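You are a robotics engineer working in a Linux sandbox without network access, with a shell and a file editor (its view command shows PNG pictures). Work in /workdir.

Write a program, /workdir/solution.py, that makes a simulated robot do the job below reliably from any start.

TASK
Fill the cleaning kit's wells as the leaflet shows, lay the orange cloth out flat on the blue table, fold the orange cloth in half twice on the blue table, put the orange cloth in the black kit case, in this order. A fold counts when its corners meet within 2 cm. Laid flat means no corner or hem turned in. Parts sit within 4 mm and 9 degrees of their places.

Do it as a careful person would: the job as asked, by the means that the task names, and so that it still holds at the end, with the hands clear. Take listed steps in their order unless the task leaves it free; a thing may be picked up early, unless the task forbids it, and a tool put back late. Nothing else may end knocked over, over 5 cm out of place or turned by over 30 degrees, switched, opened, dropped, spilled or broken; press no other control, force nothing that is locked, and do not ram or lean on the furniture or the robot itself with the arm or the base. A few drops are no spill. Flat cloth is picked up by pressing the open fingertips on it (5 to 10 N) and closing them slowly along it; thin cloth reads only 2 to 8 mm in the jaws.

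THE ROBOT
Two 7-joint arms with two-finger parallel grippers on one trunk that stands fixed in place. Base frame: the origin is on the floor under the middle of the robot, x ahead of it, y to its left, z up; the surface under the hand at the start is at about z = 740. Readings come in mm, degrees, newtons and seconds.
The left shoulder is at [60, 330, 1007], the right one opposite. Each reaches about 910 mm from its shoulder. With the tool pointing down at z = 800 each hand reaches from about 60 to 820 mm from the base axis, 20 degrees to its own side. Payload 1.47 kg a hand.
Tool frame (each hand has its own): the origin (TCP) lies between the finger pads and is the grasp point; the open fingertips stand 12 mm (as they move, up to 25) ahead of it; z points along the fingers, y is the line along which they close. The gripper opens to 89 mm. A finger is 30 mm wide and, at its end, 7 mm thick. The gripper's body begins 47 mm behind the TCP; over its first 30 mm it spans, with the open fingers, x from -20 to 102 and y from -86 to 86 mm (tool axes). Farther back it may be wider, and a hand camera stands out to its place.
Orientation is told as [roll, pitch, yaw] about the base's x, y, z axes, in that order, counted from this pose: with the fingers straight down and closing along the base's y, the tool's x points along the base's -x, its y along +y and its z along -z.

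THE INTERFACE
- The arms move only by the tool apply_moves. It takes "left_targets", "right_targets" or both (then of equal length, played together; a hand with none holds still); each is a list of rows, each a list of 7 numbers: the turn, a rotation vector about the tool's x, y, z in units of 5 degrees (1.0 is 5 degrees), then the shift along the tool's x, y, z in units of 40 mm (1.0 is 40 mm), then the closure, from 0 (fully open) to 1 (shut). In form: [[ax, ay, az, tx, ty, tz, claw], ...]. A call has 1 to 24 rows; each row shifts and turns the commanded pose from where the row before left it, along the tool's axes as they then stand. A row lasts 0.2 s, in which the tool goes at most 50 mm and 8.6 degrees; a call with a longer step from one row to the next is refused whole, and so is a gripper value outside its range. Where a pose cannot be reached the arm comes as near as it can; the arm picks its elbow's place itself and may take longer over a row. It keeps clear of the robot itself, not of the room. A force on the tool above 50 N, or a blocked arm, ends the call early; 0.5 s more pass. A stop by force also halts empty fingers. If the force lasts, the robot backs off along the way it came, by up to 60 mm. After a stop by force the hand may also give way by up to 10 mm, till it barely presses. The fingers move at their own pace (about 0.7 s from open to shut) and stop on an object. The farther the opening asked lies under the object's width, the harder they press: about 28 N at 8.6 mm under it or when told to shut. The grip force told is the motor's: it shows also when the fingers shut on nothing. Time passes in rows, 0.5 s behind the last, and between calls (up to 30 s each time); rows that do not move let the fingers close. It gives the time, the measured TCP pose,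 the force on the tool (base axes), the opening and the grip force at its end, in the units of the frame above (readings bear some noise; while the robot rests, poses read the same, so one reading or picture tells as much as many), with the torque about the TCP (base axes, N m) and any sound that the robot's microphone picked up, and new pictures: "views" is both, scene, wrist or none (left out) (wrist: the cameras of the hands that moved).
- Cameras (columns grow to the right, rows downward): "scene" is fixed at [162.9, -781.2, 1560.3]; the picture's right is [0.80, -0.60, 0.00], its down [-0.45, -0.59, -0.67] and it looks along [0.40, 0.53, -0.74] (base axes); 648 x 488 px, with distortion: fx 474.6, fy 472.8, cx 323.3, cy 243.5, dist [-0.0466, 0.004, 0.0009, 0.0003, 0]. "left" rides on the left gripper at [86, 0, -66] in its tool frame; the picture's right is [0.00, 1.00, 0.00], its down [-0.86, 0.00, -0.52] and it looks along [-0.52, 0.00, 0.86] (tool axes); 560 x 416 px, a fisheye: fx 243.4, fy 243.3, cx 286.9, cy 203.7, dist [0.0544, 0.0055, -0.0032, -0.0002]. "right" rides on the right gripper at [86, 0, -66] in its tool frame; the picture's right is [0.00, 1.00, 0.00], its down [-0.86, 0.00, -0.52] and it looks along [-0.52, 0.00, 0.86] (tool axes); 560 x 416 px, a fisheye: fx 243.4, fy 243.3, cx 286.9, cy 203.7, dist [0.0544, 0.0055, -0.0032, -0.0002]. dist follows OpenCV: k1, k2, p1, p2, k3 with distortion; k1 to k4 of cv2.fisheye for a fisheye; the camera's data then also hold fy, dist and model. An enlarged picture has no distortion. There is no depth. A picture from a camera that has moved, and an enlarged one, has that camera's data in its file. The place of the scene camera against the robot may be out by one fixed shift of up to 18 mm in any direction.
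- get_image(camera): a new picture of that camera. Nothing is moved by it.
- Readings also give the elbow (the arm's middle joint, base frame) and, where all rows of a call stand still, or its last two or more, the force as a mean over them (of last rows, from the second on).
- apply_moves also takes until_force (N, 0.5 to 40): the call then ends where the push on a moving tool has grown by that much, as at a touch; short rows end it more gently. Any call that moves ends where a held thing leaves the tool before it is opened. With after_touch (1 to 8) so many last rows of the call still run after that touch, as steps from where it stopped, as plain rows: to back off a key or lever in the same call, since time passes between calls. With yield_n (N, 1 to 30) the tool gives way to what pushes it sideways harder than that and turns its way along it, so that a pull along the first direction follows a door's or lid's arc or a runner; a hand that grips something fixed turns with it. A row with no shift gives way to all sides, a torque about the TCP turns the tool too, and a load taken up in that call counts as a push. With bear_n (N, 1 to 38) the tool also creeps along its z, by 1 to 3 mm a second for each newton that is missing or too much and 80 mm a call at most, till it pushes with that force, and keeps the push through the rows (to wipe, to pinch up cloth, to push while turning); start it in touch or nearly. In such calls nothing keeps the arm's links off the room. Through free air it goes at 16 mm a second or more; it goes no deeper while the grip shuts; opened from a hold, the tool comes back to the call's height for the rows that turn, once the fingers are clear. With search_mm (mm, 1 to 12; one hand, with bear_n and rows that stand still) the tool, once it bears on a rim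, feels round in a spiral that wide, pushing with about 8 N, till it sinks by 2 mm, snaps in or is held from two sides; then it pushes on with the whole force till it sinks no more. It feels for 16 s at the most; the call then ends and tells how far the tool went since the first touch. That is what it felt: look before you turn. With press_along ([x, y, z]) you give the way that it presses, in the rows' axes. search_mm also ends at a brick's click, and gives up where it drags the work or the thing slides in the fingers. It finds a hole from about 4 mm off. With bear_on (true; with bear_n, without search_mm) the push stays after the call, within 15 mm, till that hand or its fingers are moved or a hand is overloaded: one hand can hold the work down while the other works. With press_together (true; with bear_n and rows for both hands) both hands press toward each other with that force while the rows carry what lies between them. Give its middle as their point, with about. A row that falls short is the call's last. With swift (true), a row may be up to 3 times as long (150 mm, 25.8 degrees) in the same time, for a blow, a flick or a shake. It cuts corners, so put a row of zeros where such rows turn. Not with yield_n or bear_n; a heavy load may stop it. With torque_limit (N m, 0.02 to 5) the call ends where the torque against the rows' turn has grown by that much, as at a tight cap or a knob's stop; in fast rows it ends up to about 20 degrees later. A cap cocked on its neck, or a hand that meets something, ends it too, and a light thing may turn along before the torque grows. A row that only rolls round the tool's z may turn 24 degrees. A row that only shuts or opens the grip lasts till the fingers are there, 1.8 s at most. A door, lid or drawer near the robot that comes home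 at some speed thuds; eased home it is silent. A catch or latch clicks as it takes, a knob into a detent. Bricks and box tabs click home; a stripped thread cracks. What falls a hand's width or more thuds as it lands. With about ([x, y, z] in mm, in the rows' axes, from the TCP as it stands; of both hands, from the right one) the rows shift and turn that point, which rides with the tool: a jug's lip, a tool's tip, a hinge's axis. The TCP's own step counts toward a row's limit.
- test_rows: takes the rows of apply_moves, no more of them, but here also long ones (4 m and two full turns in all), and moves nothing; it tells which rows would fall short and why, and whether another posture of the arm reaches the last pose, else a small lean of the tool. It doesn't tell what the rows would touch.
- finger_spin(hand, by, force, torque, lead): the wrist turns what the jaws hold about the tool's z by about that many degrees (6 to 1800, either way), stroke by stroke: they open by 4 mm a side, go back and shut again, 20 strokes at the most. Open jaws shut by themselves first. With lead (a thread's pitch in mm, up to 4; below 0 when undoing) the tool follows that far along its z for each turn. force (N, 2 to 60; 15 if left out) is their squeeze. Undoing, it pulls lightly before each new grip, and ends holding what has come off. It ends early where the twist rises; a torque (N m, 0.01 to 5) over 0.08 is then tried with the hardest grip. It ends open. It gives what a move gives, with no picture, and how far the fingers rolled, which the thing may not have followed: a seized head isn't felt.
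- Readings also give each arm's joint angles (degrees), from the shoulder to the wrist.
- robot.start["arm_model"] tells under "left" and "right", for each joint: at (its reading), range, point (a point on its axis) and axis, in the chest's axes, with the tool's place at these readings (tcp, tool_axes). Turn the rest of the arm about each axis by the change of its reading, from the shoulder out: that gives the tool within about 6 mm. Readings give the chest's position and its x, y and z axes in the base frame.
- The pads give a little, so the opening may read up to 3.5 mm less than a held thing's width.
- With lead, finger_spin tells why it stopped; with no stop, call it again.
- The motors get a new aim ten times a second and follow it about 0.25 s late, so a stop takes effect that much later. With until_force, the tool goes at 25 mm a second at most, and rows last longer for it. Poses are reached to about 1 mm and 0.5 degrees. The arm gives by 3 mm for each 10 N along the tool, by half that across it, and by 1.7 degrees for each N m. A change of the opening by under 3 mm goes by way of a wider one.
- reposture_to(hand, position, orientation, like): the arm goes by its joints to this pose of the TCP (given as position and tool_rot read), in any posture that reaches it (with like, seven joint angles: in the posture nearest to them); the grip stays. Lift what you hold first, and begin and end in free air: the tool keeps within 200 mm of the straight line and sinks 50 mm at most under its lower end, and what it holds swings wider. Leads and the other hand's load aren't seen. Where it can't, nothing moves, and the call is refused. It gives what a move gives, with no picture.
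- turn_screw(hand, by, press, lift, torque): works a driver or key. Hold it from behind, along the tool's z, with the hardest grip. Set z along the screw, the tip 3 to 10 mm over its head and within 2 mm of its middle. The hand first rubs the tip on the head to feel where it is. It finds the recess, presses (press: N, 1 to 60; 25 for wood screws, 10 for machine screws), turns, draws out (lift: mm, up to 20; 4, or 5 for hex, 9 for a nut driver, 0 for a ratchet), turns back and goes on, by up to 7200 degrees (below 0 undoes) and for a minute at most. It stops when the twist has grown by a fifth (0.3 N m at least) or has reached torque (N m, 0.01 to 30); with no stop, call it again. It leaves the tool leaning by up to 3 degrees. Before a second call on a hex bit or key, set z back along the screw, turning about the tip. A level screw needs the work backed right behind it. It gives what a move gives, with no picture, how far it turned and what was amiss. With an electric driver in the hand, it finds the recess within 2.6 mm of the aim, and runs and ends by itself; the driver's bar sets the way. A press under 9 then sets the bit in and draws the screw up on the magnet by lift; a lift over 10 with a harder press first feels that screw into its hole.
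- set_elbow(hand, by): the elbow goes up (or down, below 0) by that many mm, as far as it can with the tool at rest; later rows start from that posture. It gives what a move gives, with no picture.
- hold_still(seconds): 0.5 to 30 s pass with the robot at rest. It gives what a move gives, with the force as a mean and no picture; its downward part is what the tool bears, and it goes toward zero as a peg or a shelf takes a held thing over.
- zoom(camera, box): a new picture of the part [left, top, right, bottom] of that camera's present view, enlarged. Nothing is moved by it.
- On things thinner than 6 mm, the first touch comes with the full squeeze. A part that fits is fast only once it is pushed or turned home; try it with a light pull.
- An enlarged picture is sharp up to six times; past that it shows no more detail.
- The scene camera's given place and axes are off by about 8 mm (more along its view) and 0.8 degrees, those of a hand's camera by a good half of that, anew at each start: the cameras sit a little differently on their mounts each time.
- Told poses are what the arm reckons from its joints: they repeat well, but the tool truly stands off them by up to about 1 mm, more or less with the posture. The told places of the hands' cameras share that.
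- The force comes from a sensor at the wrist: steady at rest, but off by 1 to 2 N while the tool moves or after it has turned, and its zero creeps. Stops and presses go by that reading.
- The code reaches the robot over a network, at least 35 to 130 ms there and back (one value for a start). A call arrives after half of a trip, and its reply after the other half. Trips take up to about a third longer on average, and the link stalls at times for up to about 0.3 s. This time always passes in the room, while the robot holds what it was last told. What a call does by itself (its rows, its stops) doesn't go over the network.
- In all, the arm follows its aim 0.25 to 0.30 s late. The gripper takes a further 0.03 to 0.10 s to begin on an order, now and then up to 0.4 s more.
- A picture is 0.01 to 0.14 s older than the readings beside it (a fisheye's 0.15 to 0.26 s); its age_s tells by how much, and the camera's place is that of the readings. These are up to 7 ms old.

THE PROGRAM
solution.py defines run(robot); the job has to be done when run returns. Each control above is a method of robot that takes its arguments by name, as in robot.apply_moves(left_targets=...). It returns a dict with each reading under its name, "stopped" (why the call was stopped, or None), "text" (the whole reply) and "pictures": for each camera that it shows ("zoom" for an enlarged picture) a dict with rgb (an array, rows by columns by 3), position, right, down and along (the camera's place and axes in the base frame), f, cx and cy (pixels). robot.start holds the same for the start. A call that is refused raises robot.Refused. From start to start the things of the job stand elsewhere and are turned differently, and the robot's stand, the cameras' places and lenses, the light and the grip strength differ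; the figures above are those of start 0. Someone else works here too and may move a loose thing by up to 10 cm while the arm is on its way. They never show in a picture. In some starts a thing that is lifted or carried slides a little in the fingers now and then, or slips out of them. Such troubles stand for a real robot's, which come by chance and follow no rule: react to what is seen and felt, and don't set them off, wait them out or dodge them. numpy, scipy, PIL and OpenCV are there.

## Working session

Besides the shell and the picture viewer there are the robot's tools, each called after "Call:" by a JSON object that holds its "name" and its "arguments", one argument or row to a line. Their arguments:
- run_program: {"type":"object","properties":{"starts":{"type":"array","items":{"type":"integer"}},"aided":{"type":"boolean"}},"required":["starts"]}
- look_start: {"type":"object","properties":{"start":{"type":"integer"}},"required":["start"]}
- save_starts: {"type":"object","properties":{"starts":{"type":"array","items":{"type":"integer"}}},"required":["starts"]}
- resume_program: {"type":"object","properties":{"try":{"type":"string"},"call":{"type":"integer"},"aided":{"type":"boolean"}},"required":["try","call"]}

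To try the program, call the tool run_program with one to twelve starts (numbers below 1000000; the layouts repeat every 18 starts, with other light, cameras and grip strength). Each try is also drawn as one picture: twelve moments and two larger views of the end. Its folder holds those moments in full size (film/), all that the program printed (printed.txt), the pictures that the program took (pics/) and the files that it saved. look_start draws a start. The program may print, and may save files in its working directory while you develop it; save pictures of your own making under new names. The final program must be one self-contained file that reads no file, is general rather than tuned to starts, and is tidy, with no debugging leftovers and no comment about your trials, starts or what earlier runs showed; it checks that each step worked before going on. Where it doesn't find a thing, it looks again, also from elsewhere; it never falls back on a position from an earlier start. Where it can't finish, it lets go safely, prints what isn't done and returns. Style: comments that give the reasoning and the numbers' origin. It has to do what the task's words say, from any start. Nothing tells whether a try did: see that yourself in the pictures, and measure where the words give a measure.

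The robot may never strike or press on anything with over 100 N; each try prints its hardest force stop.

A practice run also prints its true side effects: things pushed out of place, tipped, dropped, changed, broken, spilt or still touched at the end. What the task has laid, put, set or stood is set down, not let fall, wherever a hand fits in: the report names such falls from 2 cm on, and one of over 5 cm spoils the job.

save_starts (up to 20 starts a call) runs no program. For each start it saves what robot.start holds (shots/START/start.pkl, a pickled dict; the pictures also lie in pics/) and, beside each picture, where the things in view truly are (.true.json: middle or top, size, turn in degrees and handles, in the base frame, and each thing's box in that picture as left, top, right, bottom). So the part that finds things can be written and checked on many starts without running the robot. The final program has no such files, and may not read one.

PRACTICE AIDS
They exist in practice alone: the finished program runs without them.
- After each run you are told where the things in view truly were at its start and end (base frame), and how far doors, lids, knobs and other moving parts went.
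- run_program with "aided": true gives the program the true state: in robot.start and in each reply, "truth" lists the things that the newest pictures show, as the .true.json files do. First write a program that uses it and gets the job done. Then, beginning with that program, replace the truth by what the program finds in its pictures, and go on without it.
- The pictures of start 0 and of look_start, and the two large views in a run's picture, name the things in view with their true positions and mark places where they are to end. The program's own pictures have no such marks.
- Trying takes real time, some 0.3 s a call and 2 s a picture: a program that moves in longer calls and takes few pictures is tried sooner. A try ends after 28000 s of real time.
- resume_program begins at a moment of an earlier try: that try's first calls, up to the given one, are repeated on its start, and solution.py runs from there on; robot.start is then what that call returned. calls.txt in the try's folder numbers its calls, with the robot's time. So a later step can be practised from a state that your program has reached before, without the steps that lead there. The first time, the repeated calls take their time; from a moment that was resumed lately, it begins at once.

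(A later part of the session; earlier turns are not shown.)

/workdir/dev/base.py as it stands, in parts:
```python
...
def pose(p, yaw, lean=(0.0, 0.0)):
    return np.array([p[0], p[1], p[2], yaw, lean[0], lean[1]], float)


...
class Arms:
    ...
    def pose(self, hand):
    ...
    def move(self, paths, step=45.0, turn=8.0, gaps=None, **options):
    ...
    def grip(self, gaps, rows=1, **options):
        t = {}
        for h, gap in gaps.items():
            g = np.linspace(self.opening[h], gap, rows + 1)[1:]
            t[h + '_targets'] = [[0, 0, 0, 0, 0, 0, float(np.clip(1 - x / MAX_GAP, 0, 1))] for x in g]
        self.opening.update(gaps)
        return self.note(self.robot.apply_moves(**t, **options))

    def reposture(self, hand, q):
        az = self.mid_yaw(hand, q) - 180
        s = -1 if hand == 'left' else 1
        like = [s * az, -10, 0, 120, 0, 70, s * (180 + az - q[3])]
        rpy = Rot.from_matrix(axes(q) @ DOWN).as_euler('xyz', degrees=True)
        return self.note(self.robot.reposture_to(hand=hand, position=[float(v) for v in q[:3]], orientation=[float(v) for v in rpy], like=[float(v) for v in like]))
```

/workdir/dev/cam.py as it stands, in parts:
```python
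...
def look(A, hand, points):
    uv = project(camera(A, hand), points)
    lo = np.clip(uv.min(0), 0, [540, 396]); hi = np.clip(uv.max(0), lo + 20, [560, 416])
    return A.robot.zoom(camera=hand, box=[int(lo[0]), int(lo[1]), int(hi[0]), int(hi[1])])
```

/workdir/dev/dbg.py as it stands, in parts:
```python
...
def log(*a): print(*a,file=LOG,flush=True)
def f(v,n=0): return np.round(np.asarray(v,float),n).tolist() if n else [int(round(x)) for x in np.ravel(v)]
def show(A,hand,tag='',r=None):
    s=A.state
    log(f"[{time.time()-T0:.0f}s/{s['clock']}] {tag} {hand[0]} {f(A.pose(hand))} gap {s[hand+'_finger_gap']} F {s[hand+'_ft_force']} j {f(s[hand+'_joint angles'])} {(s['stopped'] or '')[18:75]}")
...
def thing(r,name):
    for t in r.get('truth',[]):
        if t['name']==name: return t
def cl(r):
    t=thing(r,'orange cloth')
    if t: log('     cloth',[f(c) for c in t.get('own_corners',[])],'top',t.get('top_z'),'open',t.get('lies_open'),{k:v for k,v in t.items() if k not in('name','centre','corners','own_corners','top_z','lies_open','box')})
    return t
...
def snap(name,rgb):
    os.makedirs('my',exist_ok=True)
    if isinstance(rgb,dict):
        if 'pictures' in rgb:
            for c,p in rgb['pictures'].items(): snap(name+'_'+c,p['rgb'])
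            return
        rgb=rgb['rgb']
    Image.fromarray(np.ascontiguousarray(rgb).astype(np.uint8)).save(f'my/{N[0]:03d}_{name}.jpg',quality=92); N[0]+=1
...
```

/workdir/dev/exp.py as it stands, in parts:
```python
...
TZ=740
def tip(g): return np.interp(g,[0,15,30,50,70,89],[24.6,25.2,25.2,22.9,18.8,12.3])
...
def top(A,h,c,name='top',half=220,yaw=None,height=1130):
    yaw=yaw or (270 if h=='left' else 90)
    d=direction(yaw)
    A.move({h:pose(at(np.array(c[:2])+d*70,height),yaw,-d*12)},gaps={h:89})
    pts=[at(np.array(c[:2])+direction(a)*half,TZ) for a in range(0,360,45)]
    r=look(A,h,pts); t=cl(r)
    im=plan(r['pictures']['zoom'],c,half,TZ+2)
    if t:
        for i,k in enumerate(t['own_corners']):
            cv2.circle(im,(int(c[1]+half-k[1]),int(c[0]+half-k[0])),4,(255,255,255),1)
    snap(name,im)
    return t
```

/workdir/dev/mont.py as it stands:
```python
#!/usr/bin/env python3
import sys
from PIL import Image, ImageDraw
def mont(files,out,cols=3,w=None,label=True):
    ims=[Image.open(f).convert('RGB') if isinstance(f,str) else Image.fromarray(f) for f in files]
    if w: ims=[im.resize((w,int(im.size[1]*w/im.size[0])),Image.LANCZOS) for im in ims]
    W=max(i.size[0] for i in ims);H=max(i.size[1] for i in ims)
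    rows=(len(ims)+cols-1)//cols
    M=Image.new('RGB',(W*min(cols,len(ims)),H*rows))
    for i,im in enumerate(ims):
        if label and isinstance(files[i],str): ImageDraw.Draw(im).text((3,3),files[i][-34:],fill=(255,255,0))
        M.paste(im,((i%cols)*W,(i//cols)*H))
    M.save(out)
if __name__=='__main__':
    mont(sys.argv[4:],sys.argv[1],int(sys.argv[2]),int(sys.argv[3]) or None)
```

View /workdir/pics/a.png

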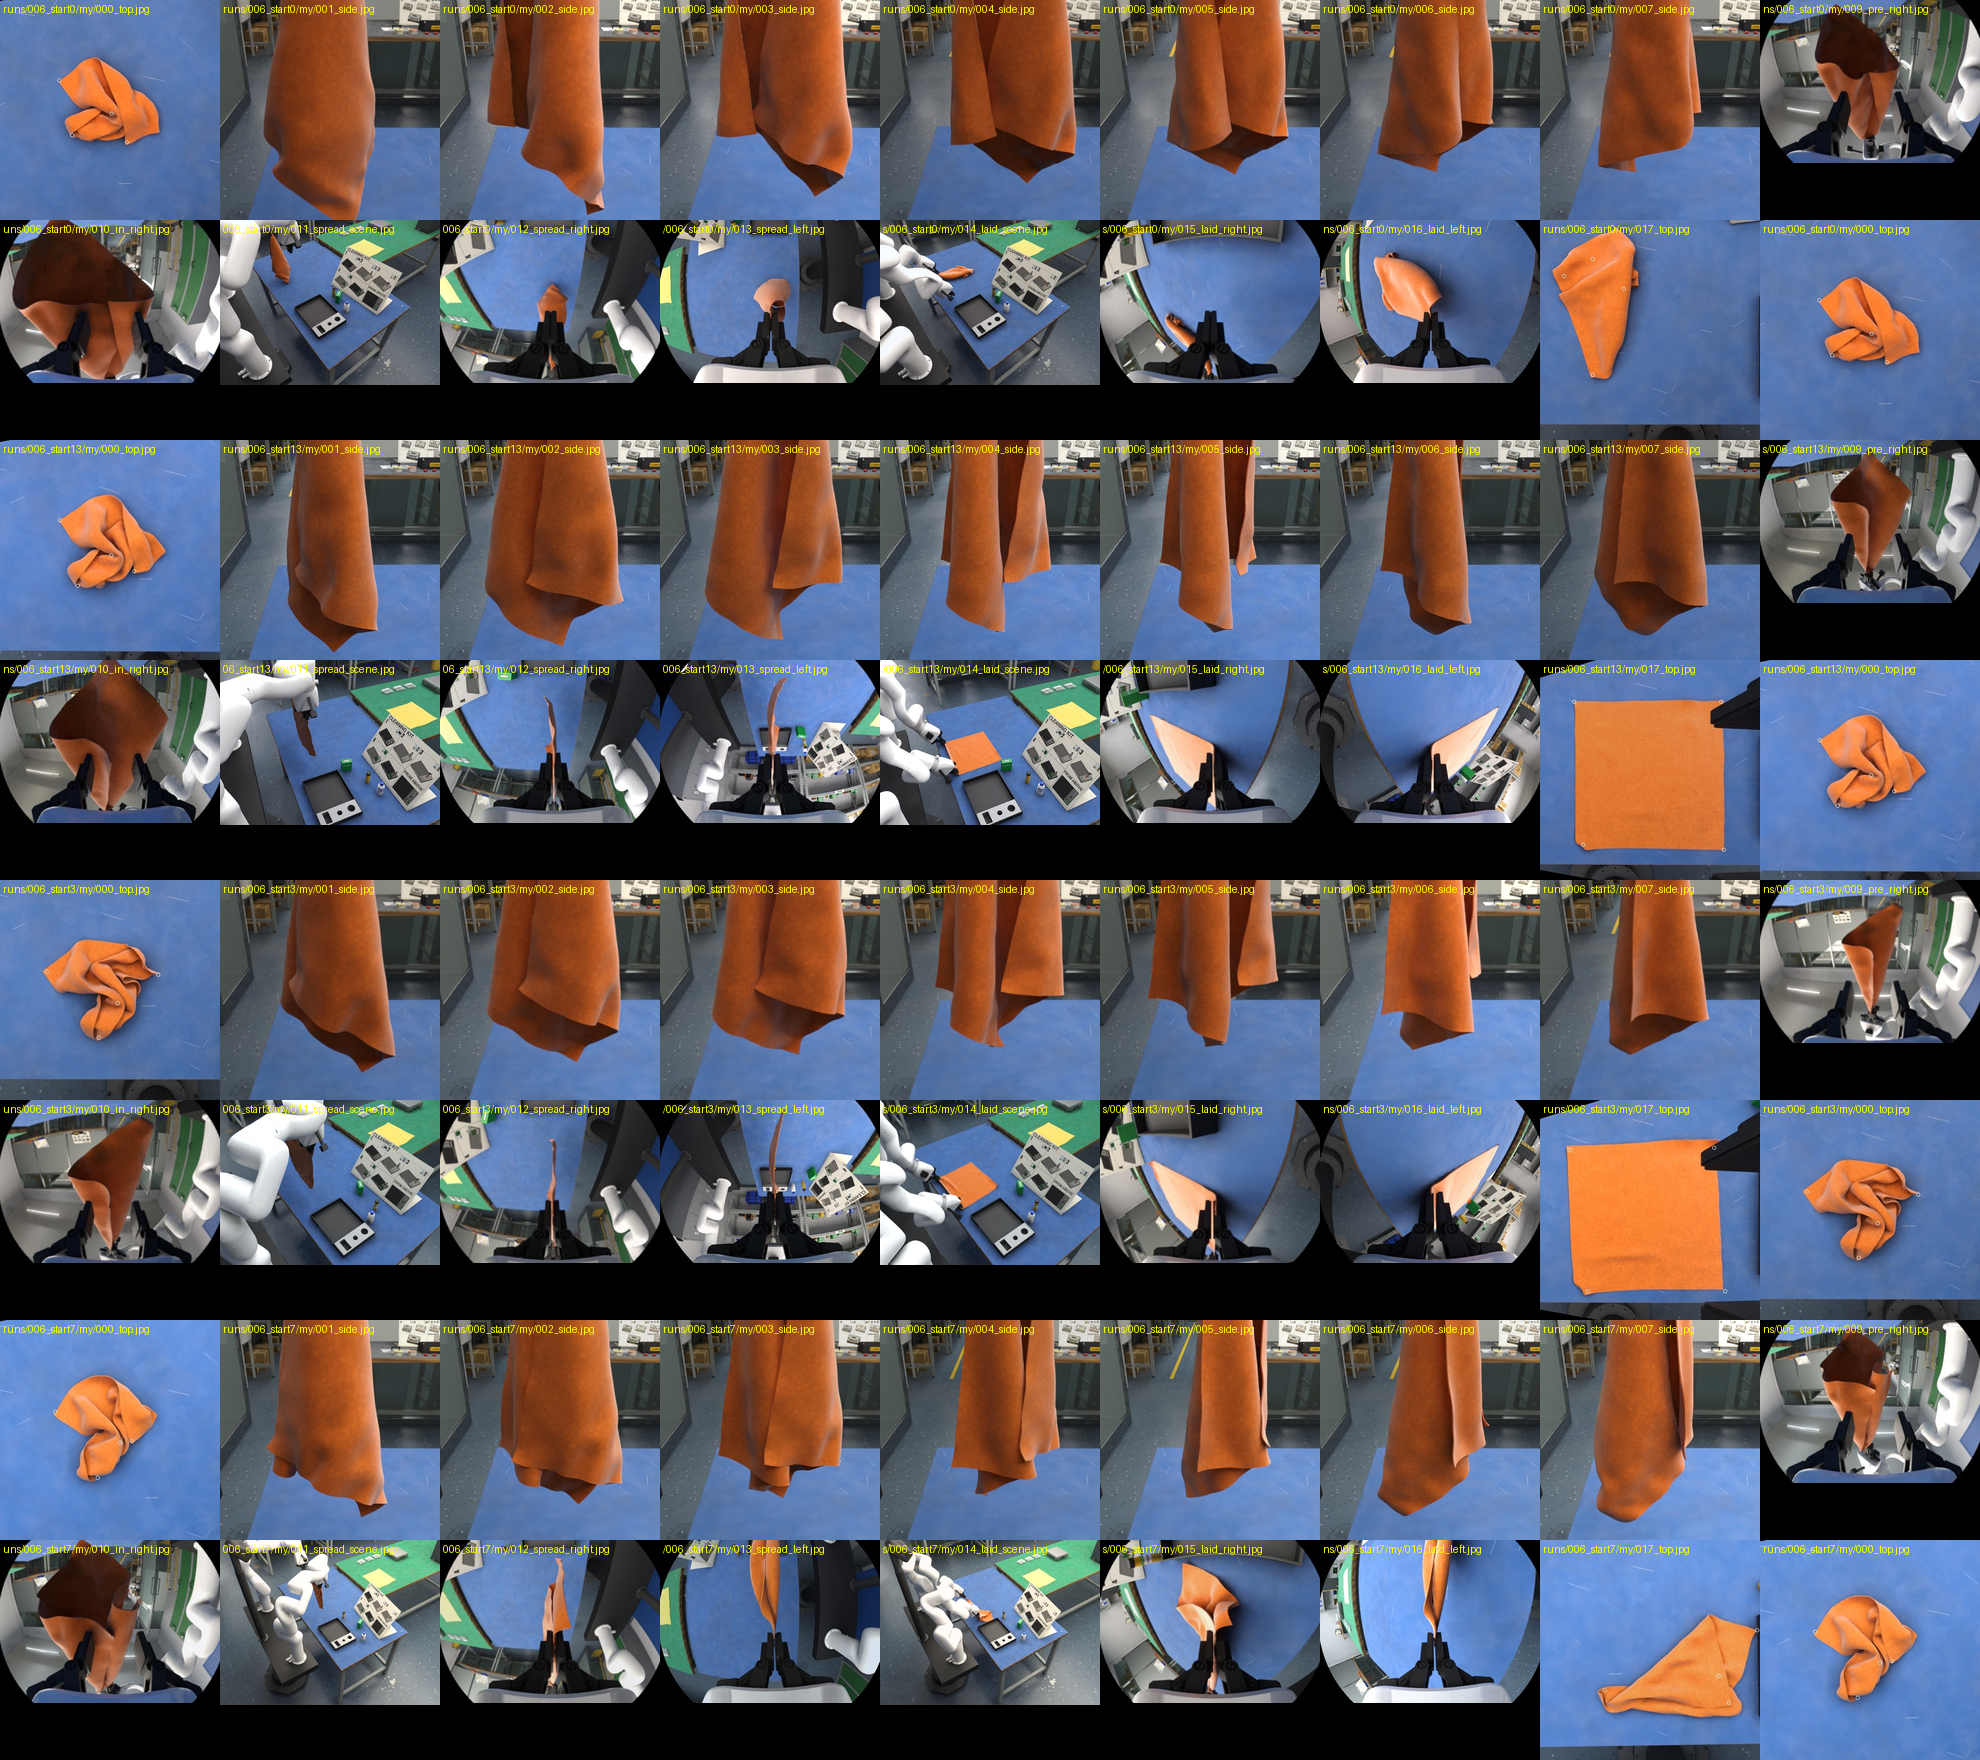

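```bash
cd /workdir
cat > solution.py <<'EOF'
import sys; sys.path.insert(0,'/workdir/dev')
from exp import *
def run(robot):
    A=Arms(robot)
    h='left'
    A.reposture('left',pose([500,300,1000],270)); A.reposture('right',pose([500,-100,1000],90))
    c=cl(robot.get_image(camera='left'))
    def side(name,p):
        r=look(A,'right',[at(p+[a,0],z) for a in (-60,60) for z in (730,800)]); snap(name,r['pictures']['zoom']['rgb'][::-1,::-1]); c=thing(r,'orange cloth'); log(name,f(np.array(c['own_corners'][2])-at(p,740)),A.gap(h),f(A.tcp(h))); return c
    first=True
    for g,ins in ((55,8),(40,0),(55,-8)):
        k=np.array(c['own_corners'][2]); p=k[:2]+[-ins,-16]
        if first: A.move({'right':pose([p[0],p[1]-230,880],90,(0,35))}); first=False
        A.move({h:[pose(at(p,850),270),pose(at(p,TZ+8+tip(g)),270)]},gaps={h:g})
        A.move({h:pose(at(p,TZ-5+tip(g)),270)},step=2.5,until_force=3); side('touch',p)
        A.grip({h:16},rows=8,bear_n=7); side('half',p)
        A.grip({h:0},rows=4,bear_n=7); side('shut',p)
        A.move({h:pose(at(p+[-5,0],800),270)},step=10); side('lift',p)
        A.move({h:pose(at(p,768),270)},step=10)
        A.grip({h:45},rows=6); side('open',p)
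        A.move({h:pose(at(p,830),270)},step=15); c=side('away',p)
EOF
```

```text
(no output)
```

Call:
{"name": "resume_program", "arguments": {
  "try": "006_start13",
  "call": 36,
  "aided": true
}}

```text
start 13: the program ran to its end; ended at 141 s after 46 calls; force stops 0; side effects: none; picture: runs/007_start13/film.png
truly, at the start (base frame, mm): solvent bottle middle [734.0, -360.0, 784.0], turned -19.0 degrees; swab tube middle [709.0, -275.0, 781.0], turned -146.0 degrees; reel cleaner middle [648.0, -148.0, 776.0], turned -14.0 degrees; orange cloth middle [532.0, 209.0, 759.0], its own corners [[461.0, 274.0, 749.0], [522.0, 207.0, 743.0], [490.0, 161.0, 756.0], [592.0, 310.0, 741.0]], 27% lying open; blue table top [680.0, 0.0, 740.0], turned -90.0 degrees; black kit case top [490.0, -254.0, 744.0], turned -90.0 degrees
truly, at the end (base frame, mm): solvent bottle middle [734.0, -360.0, 784.0], turned -19.0 degrees; swab tube middle [709.0, -275.0, 781.0], turned -146.0 degrees; reel cleaner middle [648.0, -148.0, 776.0], turned -14.0 degrees; orange cloth middle [555.0, 94.0, 741.0], its own corners [[382.0, -26.0, 741.0], [674.0, -71.0, 747.0], [712.0, 218.0, 741.0], [445.0, 244.0, 741.0]], 99% lying open; blue table top [680.0, 0.0, 740.0], turned -90.0 degrees; black kit case top [490.0, -254.0, 744.0], turned -90.0 degrees; leaflet middle [886.0, -291.0, 873.0], turned -89.0 degrees; black kit case middle [490.0, -290.0, 755.0], turned -90.0 degrees
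```

```bash
cd /workdir; R=$(ls -d runs/* | tail -1); cat $R/log.txt | cut -c1-120; dev/mont.py pics/a.png 6 330 $R/my/*.jpg
```

```text
     cloth [[361, -77, 741], [657, -72, 747], [657, 222, 741], [371, 204, 741]] top 752.0 open 0.98 {}
touch [9, 16, 1] 55.2 [649, 206, 764]
half [7, 14, 1] 15.2 [649, 206, 767]
shut [2, 14, 1] 2.9 [650, 206, 766]
lift [-6, 14, 31] 2.9 [642, 206, 796]
open [19, 15, 1] 45.1 [649, 206, 768]
away [19, 15, 1] 45.1 [649, 206, 831]
touch [0, 16, 1] 40.0 [668, 205, 766]
half [8, 15, 1] 15.7 [669, 204, 767]
shut [2, 15, 1] 2.9 [669, 204, 766]
lift [-5, 16, 29] 2.9 [662, 206, 794]
open [18, 15, 1] 45.1 [667, 205, 768]
away [18, 15, 1] 45.1 [668, 205, 831]
touch [-7, 16, 1] 55.2 [694, 204, 764]
half [8, 14, 1] 15.7 [694, 203, 767]
shut [2, 14, 1] 2.9 [695, 203, 766]
lift [-6, 16, 29] 2.9 [688, 205, 794]
open [18, 14, 1] 44.8 [694, 204, 768]
away [18, 14, 1] 44.8 [694, 204, 830]
```

View /workdir/pics/a.png

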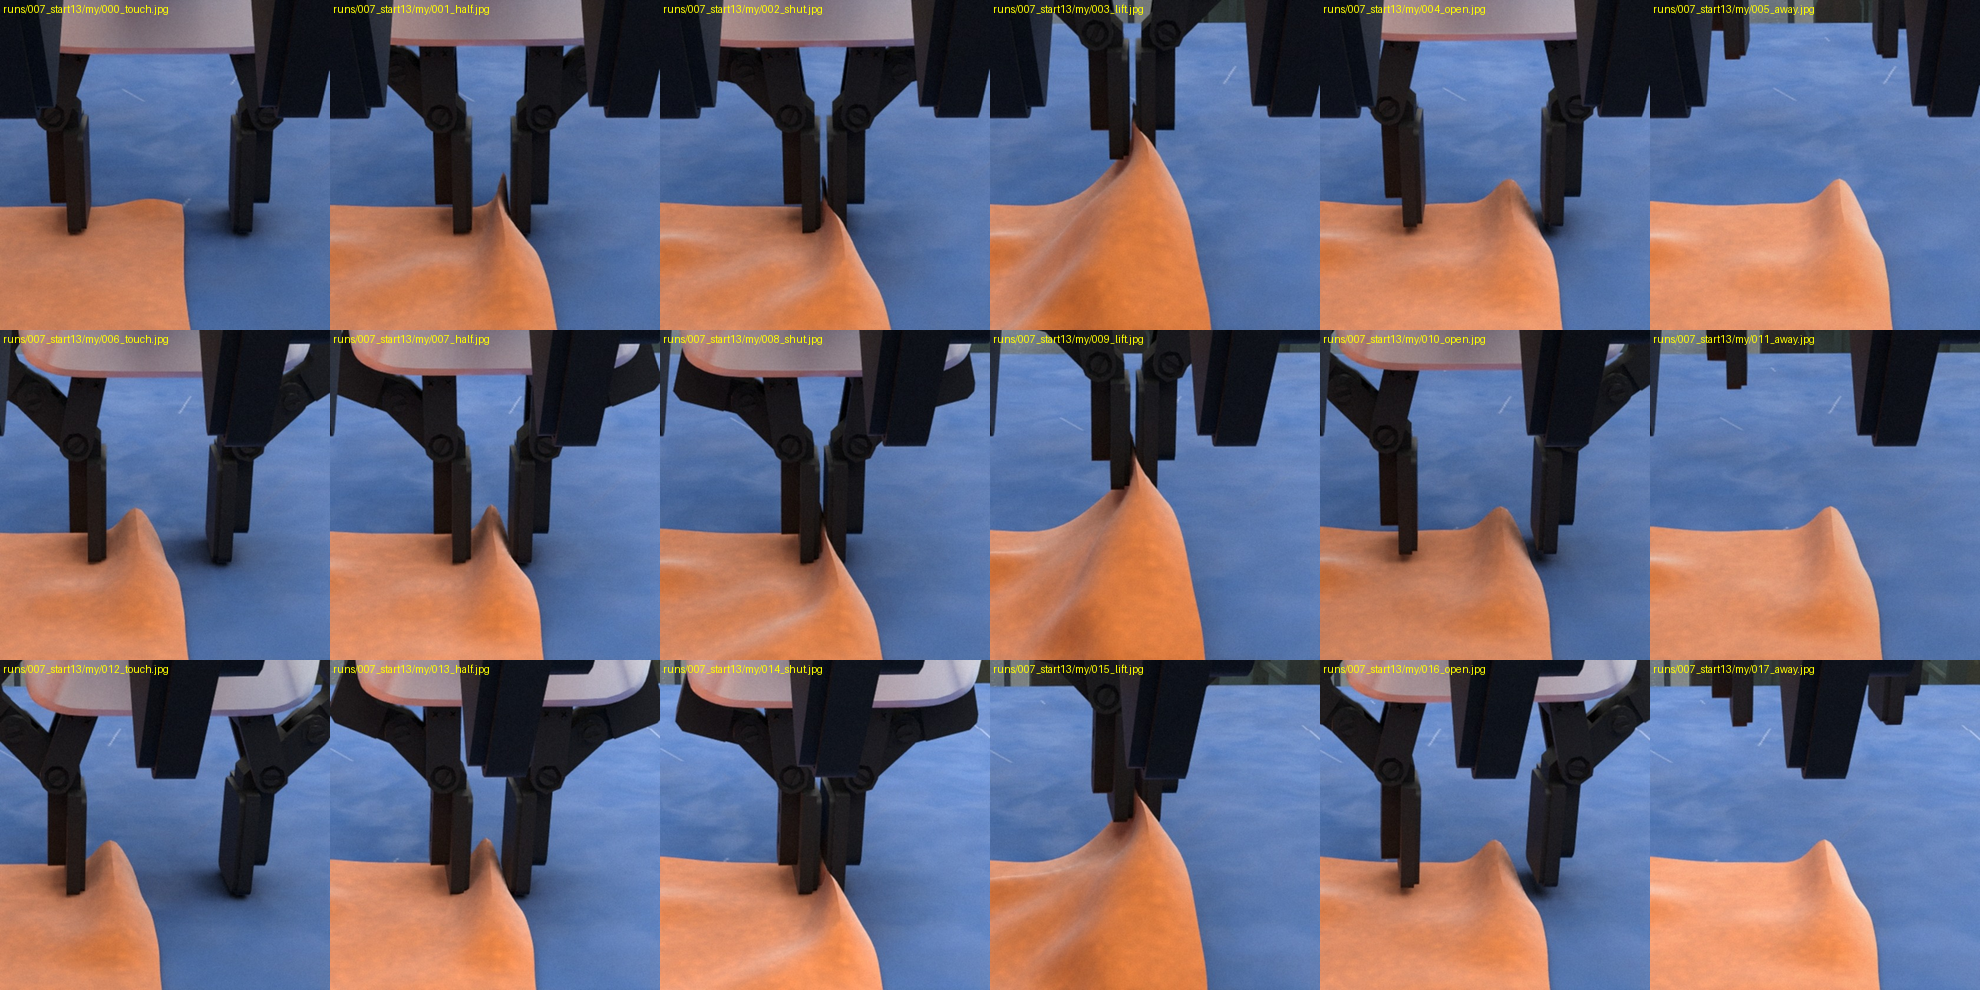

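```bash
cd /workdir
cat > solution.py <<'EOF'
import sys; sys.path.insert(0,'/workdir/dev')
from exp import *
def run(robot):
    A=Arms(robot)
    A.reposture('left',pose([500,300,1000],270)); A.reposture('right',pose([500,-100,1000],90))
    c=cl(robot.get_image(camera='left'))
    K=np.array(c['own_corners'])
    def own(name):
        r=robot.zoom(camera='right',box=[160,150,410,330]); snap(name,r['pictures']['zoom']['rgb'][::-1,::-1]); log(name); [show(A,h) for h in HANDS]; return cl(r)
    Y={'left':270,'right':90}; g=55
    P={'left':K[2,:2]+[-36+g/2,-16],'right':K[1,:2]+[-36+g/2,16]}
    A.move({h:[pose(at(P[h],850),Y[h]),pose(at(P[h],TZ+8+tip(g)),Y[h])] for h in HANDS},gaps={h:g for h in HANDS})
    A.grip({h:g for h in HANDS},rows=6,bear_n=5); own('touch')
    A.move({h:A.pose(h)+[-g/2,0,0,0,0,0] for h in HANDS},step=2.5,gaps={h:0 for h in HANDS},bear_n=7); own('shut')
    S={h:A.pose(h) for h in HANDS}
    E={'left':np.array([K[0,0]+38,S['left'][1]-4]),'right':K[0,:2]+[38,16]}
    path={h:[pose(at(S[h][:2]+(E[h]-S[h][:2])*(1-np.cos(t))/2,TZ+25+6+80*np.sin(t)),Y[h]) for t in np.linspace(0,np.pi,13)[1:]] for h in HANDS}
    A.move(path,step=16); own('over')
    A.move({h:A.pose(h)+[-25,0,-2,0,0,0] for h in HANDS},step=5,gaps={h:50 for h in HANDS}); own('open')
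    A.move({h:A.pose(h)+[-20,0,0,0,0,0] for h in HANDS},step=5); own('wipe1')
    A.grip({h:50 for h in HANDS},rows=6,bear_n=5); own('press')
    A.move({h:A.pose(h)+[0,0,40,0,0,0] for h in HANDS},step=15); own('up')
    A.move({'left':pose([400,300,1000],270),'right':pose([400,-200,1000],90)})
    top(A,'left',[450,70],half=180)
EOF
```

```text
(no output)
```

Call:
{"name": "resume_program", "arguments": {
  "try": "006_start13",
  "call": 36,
  "aided": true
}}

```text
start 13: the program ran to its end; ended at 102 s after 21 calls; force stops 0; side effects: none; picture: runs/008_start13/film.png
truly, at the start (base frame, mm): solvent bottle middle [734.0, -360.0, 784.0], turned -19.0 degrees; swab tube middle [709.0, -275.0, 781.0], turned -146.0 degrees; reel cleaner middle [648.0, -148.0, 776.0], turned -14.0 degrees; orange cloth middle [532.0, 209.0, 759.0], its own corners [[461.0, 274.0, 749.0], [522.0, 207.0, 743.0], [490.0, 161.0, 756.0], [592.0, 310.0, 741.0]], 27% lying open; blue table top [680.0, 0.0, 740.0], turned -90.0 degrees; black kit case top [490.0, -254.0, 744.0], turned -90.0 degrees
truly, at the end (base frame, mm): solvent bottle middle [734.0, -360.0, 784.0], turned -19.0 degrees; swab tube middle [709.0, -275.0, 781.0], turned -146.0 degrees; reel cleaner middle [648.0, -148.0, 776.0], turned -14.0 degrees; orange cloth middle [418.0, 69.0, 743.0], its own corners [[346.0, -78.0, 741.0], [349.0, -74.0, 744.0], [360.0, 215.0, 759.0], [346.0, 214.0, 741.0]], 50% lying open; blue table top [680.0, 0.0, 740.0], turned -90.0 degrees; black kit case top [490.0, -254.0, 744.0], turned -90.0 degrees; black kit case middle [490.0, -290.0, 755.0], turned -90.0 degrees
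```

```bash
cd /workdir; R=$(ls -d runs/* | tail -1); cat $R/log.txt | cut -c1-100; dev/mont.py pics/a.png 4 400 $R/my/*.jpg
```

```text
     cloth [[361, -77, 741], [657, -72, 747], [657, 222, 741], [371, 204, 741]] top 752.0 open 0.98 
touch
[12s/81.5]  l [650, 206, 763, 270, 0, 0] gap 56.0 F [-1.5, 0.0, 6.4] j [10, 40, 3, 94, -2, 45, 103] 
[12s/81.5]  r [649, -56, 764, 90, 0, 0] gap 55.7 F [-0.1, -0.3, 5.3] j [25, 49, 0, 78, 1, 52, 114] 
     cloth [[361, -77, 741], [658, -71, 748], [657, 222, 741], [371, 204, 741]] top 752.0 open 0.98 
shut
[20s/84.5]  l [624, 206, 766, 270, 0, 0] gap 2.4 F [0.9, -0.7, 6.1] j [10, 36, 2, 102, -2, 42, 104] 
[20s/84.5]  r [624, -56, 767, 90, 0, 0] gap 6.1 F [1.6, -0.2, 6.6] j [26, 44, -1, 87, 1, 48, 116] 
     cloth [[367, -78, 741], [622, -51, 764], [625, 220, 741], [374, 205, 741]] top 764.0 open 0.9 {
over
[38s/90.2]  l [396, 202, 767, 270, 0, 0] gap 2.4 F [-0.5, -0.7, 1.2] j [15, 4, 6, 152, -1, 24, 112] 
[38s/90.2]  r [397, -61, 770, 90, 0, 0] gap 1.9 F [0.2, -0.9, 4.4] j [36, 14, 2, 137, -1, 29, 129] 
     cloth [[369, -78, 741], [396, -56, 767], [396, 216, 743], [373, 206, 741]] top 767.0 open 0.5 {
open
[45s/92.2]  l [371, 203, 766, 270, 0, 0] gap 49.9 F [0.3, -0.4, 1.9] j [16, 1, 7, 157, 0, 22, 113] 
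[45s/92.2]  r [371, -62, 766, 90, 0, 0] gap 49.9 F [0.8, -0.3, 2.2] j [38, 12, 3, 141, -2, 27, 132] 
     cloth [[366, -78, 741], [391, -61, 768], [381, 217, 758], [366, 215, 741]] top 768.0 open 0.5 {
wipe1
[50s/93.8]  l [351, 202, 766, 270, 0, 0] gap 49.9 F [0.6, -0.6, 1.8] j [16, -2, 8, 160, 0, 22, 114] 
[50s/93.8]  r [351, -62, 766, 90, 0, 0] gap 49.9 F [0.6, -0.5, 1.8] j [39, 10, 4, 144, -2, 26, 134] 
     cloth [[347, -78, 741], [372, -61, 768], [361, 216, 758], [347, 214, 741]] top 768.0 open 0.5 {
press
[56s/95.9]  l [351, 202, 765, 270, 0, 0] gap 50.4 F [-0.2, -0.6, 5.2] j [16, -2, 8, 160, 0, 21, 114]
[56s/95.9]  r [351, -62, 766, 90, 0, 0] gap 49.9 F [0.0, -0.9, 4.5] j [39, 10, 3, 144, -2, 26, 134] 
     cloth [[347, -78, 741], [372, -61, 768], [361, 216, 757], [347, 214, 741]] top 768.0 open 0.5 {
up
[60s/97.3]  l [351, 202, 803, 270, 0, 0] gap 49.9 F [-0.6, -0.4, 0.2] j [17, -10, 8, 159, 3, 31, 112
[60s/97.3]  r [350, -62, 804, 90, 0, 0] gap 49.6 F [-0.2, -0.5, -0.1] j [39, 3, 4, 144, 0, 33, 133] 
     cloth [[346, -78, 741], [349, -74, 744], [360, 215, 759], [346, 214, 741]] top 759.0 open 0.5 {
     cloth [[346, -78, 741], [349, -74, 744], [360, 215, 759], [346, 214, 741]] top 759.0 open 0.5 {
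```

View /workdir/pics/a.png

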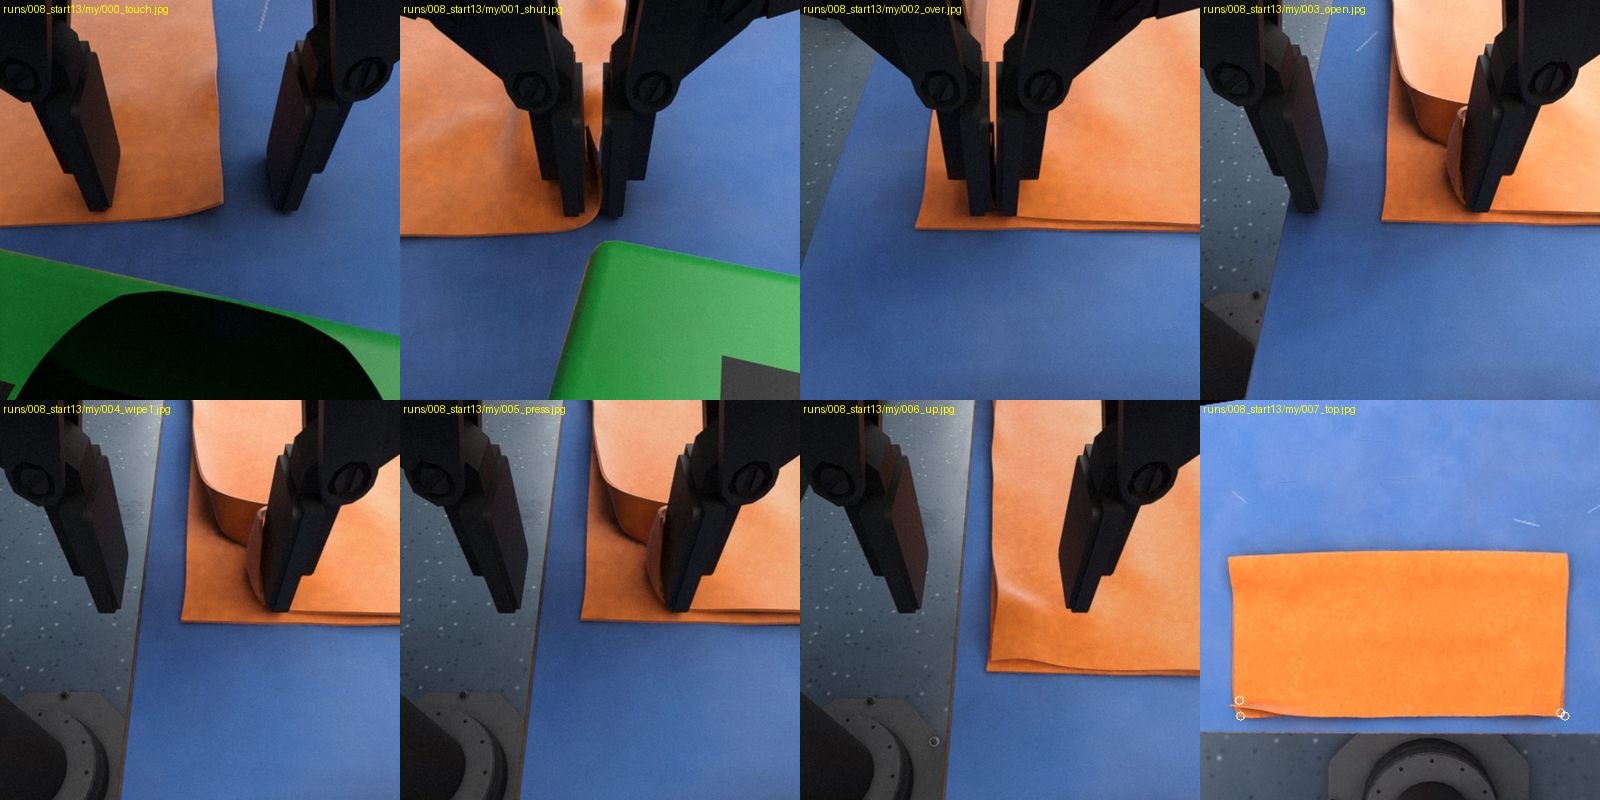

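```bash
cd /workdir; tail -2 runs/008_start13/calls.txt
cat > solution.py <<'EOF'
import sys; sys.path.insert(0,'/workdir/dev')
from exp import *
def run(robot):
    A=Arms(robot)
    c=cl(robot.get_image(camera='left'))
    K=np.array(c['own_corners']); h='left'
    def own(name):
        r=robot.zoom(camera=h,box=[120,110,450,350]); snap(name,r['pictures']['zoom']['rgb'][::-1,::-1]); show(A,h,name); return cl(r)
    p=K[2,:2]+[25,-12]
    A.move({h:[pose(at(p,850),270),pose(at(p,TZ+25+9),270)]},gaps={h:8}); own('behind')
    A.move({h:pose(at(p+[-27,0],TZ+25+9),270)},step=4); own('over')
    A.grip({h:8},rows=8,bear_n=8); own('press')
    A.move({h:A.pose(h)+[0,0,40,0,0,0]},step=15); c=own('up')
    # second fold, one hand, from the left edge
    K=np.array(c['own_corners']); g=55
    xm=K[3,0]+62; y=180
    p=np.array([xm,K[3,1]+2-36+g/2])
    A.move({h:[pose(at(p,850),y),pose(at(p,TZ+10+tip(g)),y)]},gaps={h:g})
    A.grip({h:g},rows=6,bear_n=5); own('touch')
    A.move({h:A.pose(h)+[0,-g/2,0,0,0,0]},step=2.5,gaps={h:0},bear_n=7); A.grip({h:0}); own('shut')
    S=A.pose(h); E=np.array([xm,K[0,1]+38])
    path=[pose(at(S[:2]+(E-S[:2])*(1-np.cos(t))/2,TZ+25+12+75*np.sin(t)),y) for t in np.linspace(0,np.pi,13)[1:]]
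    A.move({h:path[:6]},step=16); own('mid')
    A.move({h:path[6:]},step=16); own('over')
    A.move({h:A.pose(h)+[0,-25,0,0,0,0]},step=5,gaps={h:50}); own('open')
    A.move({h:A.pose(h)+[0,0,50,0,0,0]},step=15); own('up')
    top(A,'left',[450,30],half=140)
EOF
```

```text
56 101.8 s apply_moves
57 102.0 s zoom
```

Call:
{"name": "resume_program", "arguments": {
  "try": "008_start13",
  "call": 57,
  "aided": true
}}

```text
start 13: the program ran to its end; ended at 134 s after 25 calls; force stops 0; side effects: none; picture: runs/009_start13/film.png
truly, at the start (base frame, mm): solvent bottle middle [734.0, -360.0, 784.0], turned -19.0 degrees; swab tube middle [709.0, -275.0, 781.0], turned -146.0 degrees; reel cleaner middle [648.0, -148.0, 776.0], turned -14.0 degrees; orange cloth middle [532.0, 209.0, 759.0], its own corners [[461.0, 274.0, 749.0], [522.0, 207.0, 743.0], [490.0, 161.0, 756.0], [592.0, 310.0, 741.0]], 27% lying open; blue table top [680.0, 0.0, 740.0], turned -90.0 degrees; black kit case top [490.0, -254.0, 744.0], turned -90.0 degrees
truly, at the end (base frame, mm): solvent bottle middle [734.0, -360.0, 784.0], turned -19.0 degrees; swab tube middle [709.0, -275.0, 781.0], turned -146.0 degrees; reel cleaner middle [648.0, -148.0, 776.0], turned -14.0 degrees; orange cloth middle [417.0, -8.0, 744.0], its own corners [[347.0, -76.0, 741.0], [349.0, -76.0, 743.0], [344.0, -80.0, 745.0], [349.0, -62.0, 760.0]], 26% lying open; blue table top [680.0, 0.0, 740.0], turned -90.0 degrees; black kit case top [490.0, -254.0, 744.0], turned -90.0 degrees; black kit case middle [490.0, -290.0, 755.0], turned -90.0 degrees
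```

```bash
cd /workdir; R=$(ls -d runs/* | tail -1); cat $R/log.txt | cut -c1-100; dev/mont.py pics/a.png 4 400 $R/my/*.jpg
```

```text
     cloth [[346, -78, 741], [349, -74, 744], [360, 215, 759], [346, 214, 741]] top 759.0 open 0.5 {
[63s/104.8] behind l [385, 205, 774, 270, 0, 0] gap 8.8 F [-0.8, -1.0, 0.3] j [10, 1, 11, 154, -2, 2
     cloth [[346, -78, 741], [349, -74, 743], [360, 215, 759], [346, 214, 741]] top 759.0 open 0.5 {
[67s/107.0] over l [358, 203, 775, 270, 0, 0] gap 8.8 F [-0.2, -0.6, 0.0] j [11, -3, 12, 159, 2, 24,
     cloth [[346, -78, 741], [349, -74, 743], [343, 215, 750], [346, 214, 741]] top 754.0 open 0.5 {
[73s/109.5] press l [360, 202, 767, 270, 0, 0] gap 8.8 F [-1.8, -0.5, 7.6] j [11, -1, 12, 159, 1, 22
     cloth [[346, -78, 741], [349, -74, 743], [345, 214, 741], [348, 214, 740]] top 754.0 open 0.51 
[77s/110.9] up l [358, 203, 804, 270, 0, 0] gap 8.8 F [-0.8, -0.4, 0.0] j [11, -9, 12, 158, 4, 31, 1
     cloth [[346, -78, 741], [349, -74, 743], [347, 214, 755], [347, 214, 741]] top 755.0 open 0.5 {
[83s/116.4] touch l [410, 206, 763, 180, 0, -1] gap 55.2 F [-1.7, -0.6, 5.5] j [17, 7, 2, 150, 0, 24
     cloth [[346, -78, 741], [349, -74, 743], [348, 214, 755], [347, 214, 741]] top 755.0 open 0.5 {
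[92s/120.3] shut l [411, 180, 767, 180, 0, 0] gap 7.7 F [0.2, 1.5, 6.2] j [19, 7, 4, 148, 0, 25, 23]
     cloth [[346, -76, 741], [349, -72, 743], [354, 195, 771], [358, 199, 747]] top 771.0 open 0.46 
[101s/123.6] mid l [408, 69, 849, 180, 0, 0] gap 6.7 F [-0.4, -0.3, 0.1] j [26, 4, 11, 134, -1, 43, 
     cloth [[346, -76, 741], [349, -72, 743], [345, 82, 841], [352, 83, 822]] top 841.0 open 0.31 {}
[111s/126.8] over l [409, -40, 777, 180, 0, 0] gap 6.7 F [0.0, -0.4, 0.5] j [35, 24, 12, 120, -8, 36
     cloth [[347, -76, 741], [350, -75, 743], [345, -29, 768], [352, -27, 754]] top 768.0 open 0.25 
[116s/128.6] open l [409, -65, 777, 180, 0, 0] gap 49.6 F [-0.4, -0.1, 0.2] j [37, 27, 12, 115, -9, 
     cloth [[347, -76, 741], [349, -76, 743], [344, -80, 745], [349, -62, 760]] top 761.0 open 0.26 
[118s/130.2] up l [409, -65, 827, 180, 0, 0] gap 49.6 F [0.0, -0.2, -0.4] j [36, 22, 13, 114, -7, 45
     cloth [[347, -76, 741], [349, -76, 743], [344, -80, 745], [349, -62, 760]] top 761.0 open 0.26 
     cloth [[347, -76, 741], [349, -76, 743], [344, -80, 745], [349, -62, 760]] top 761.0 open 0.26 
```

View /workdir/pics/a.png

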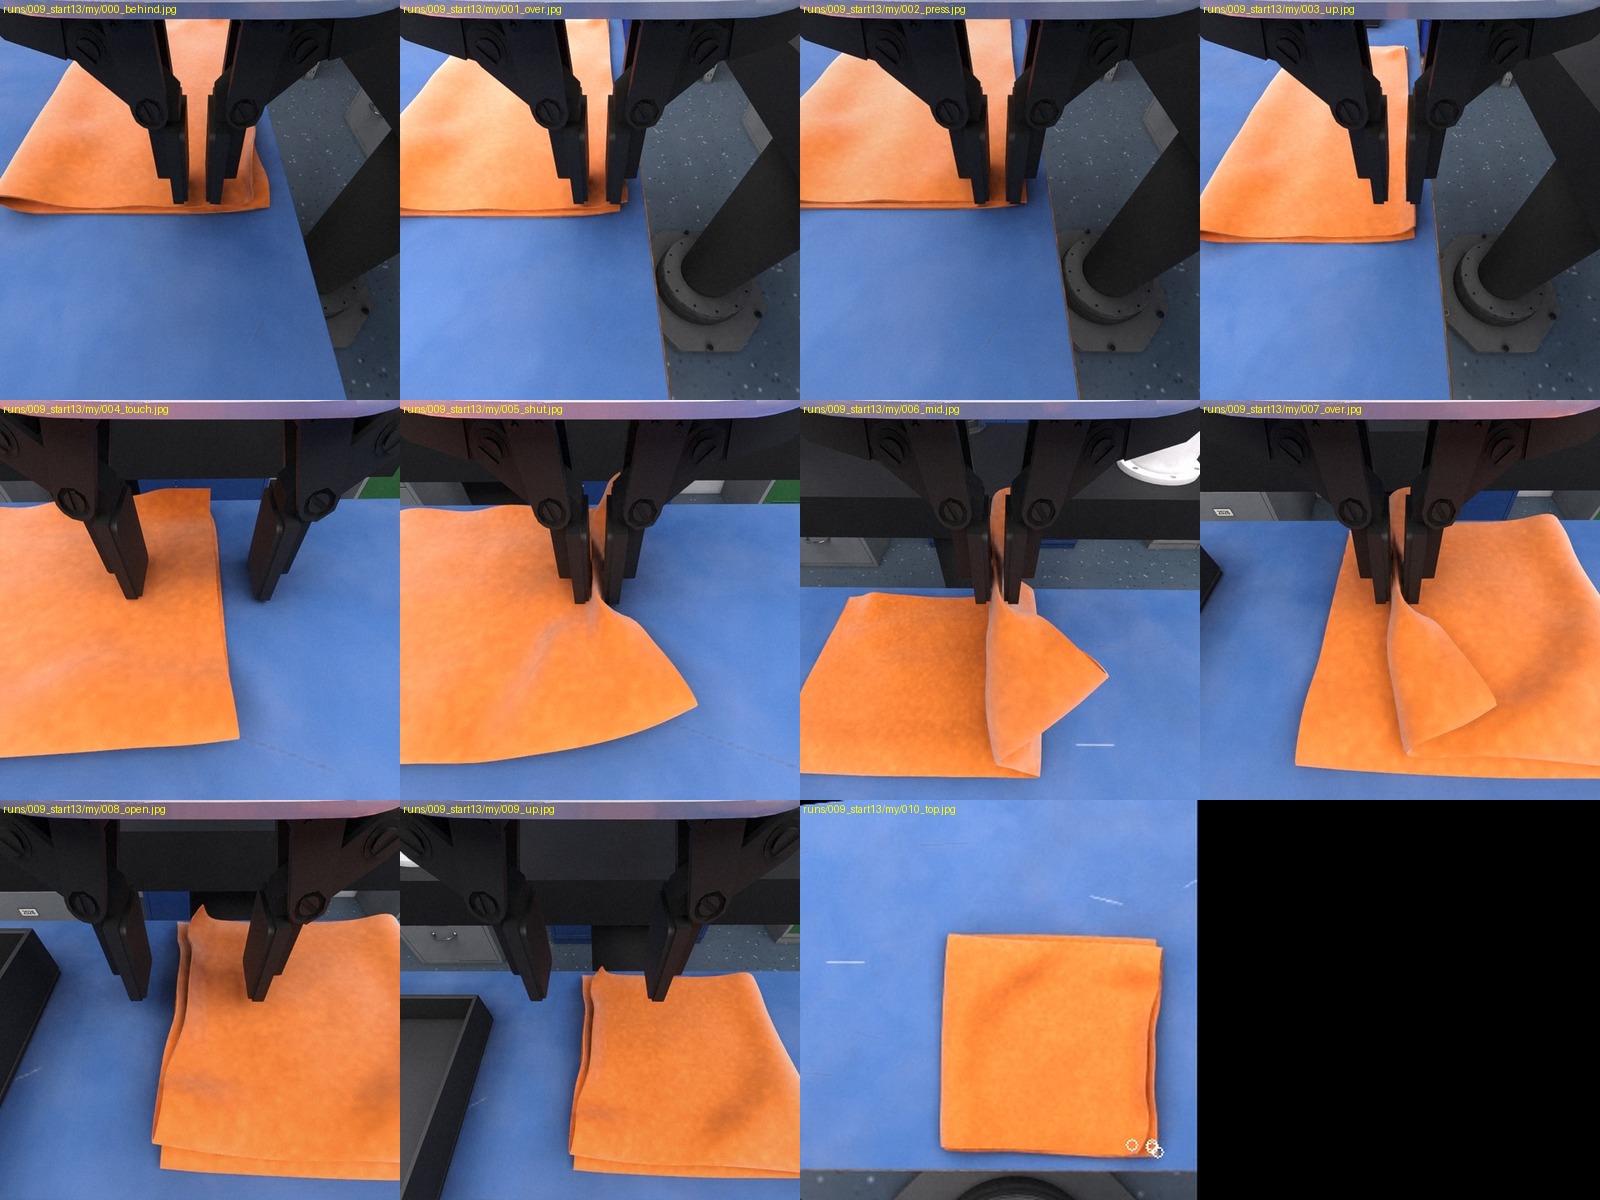

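```bash
cd /workdir; tail -1 runs/009_start13/calls.txt
cat > solution.py <<'EOF'
import sys; sys.path.insert(0,'/workdir/dev')
from exp import *
def run(robot):
    A=Arms(robot)
    c=cl(robot.get_image(camera='left'))
    h='left'
    def own(name,pic=True):
        r=robot.zoom(camera=h,box=[120,110,450,350]); 
        if pic: snap(name,r['pictures']['zoom']['rgb'][::-1,::-1])
        c=thing(r,'orange cloth'); log(name,A.state['clock'],A.gap(h),f(A.tcp(h)),[f(k) for k in c['own_corners']],c['top_z']); return c
    robot.hold_still(seconds=30);robot.hold_still(seconds=30); c=own('wait',0)
    K=np.array(c['own_corners']); 
    p=K[0,:2]+[14,45]; y=180
    A.move({h:[pose(at(p,850),y),pose(at(p,TZ+25+13),y)]},gaps={h:4})
    A.move({h:pose(at(p+[0,-33],TZ+25+13),y)},step=4); own('over',0)
    for off,F,n in ((12,8,6),(12,25,20),(22,25,10),(40,25,10),(4,25,10)):
        q=K[0,:2]+[14,off]
        A.move({h:[pose(at(q,800),y),pose(at(q,TZ+25+10),y)]},step=15)
        A.grip({h:4},rows=n,bear_n=F); show(A,h)
        A.move({h:A.pose(h)+[0,0,40,0,0,0]},step=15); c=own(f'up{off}_{F}',off==4)
    # carry by the right edge
    K=np.array(c['own_corners']); g=50; xm=K[0,0]+62
    p=np.array([xm,K[0,1]+36-g/2])
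    A.move({h:[pose(at(p,820),y),pose(at(p,TZ+14+tip(g)),y)]},gaps={h:g})
    A.grip({h:g},rows=6,bear_n=5); own('touch')
    A.move({h:A.pose(h)+[0,g/2,0,0,0,0]},step=2.5,gaps={h:0},bear_n=7); A.grip({h:0}); own('shut')
    S=A.pose(h)
    A.move({h:[S+[0,10,60,0,0,0],S+[0,60,170,0,0,0]]},step=16); own('hang')
    A.move({'right':pose([420,-300,950],90,(0,35))}); snap('side',robot.zoom(camera='right',box=[200,80,380,260])['pictures']['zoom']['rgb'][::-1,::-1])
    E=S+[60,60,6,0,0,0]
    A.move({h:[E+[0,90,135,0,0,0],E+[0,85,105,0,0,0],E+[0,35,60,0,0,0],E+[0,8,20,0,0,0],E]},step=12); own('laid')
    A.move({h:A.pose(h)+[0,-22,0,0,0,0]},step=5,gaps={h:50}); own('open')
    A.move({h:A.pose(h)+[0,0,50,0,0,0]},step=15); own('up')
    top(A,'left',[480,60],half=140)
EOF
```

```text
82 133.8 s zoom
```

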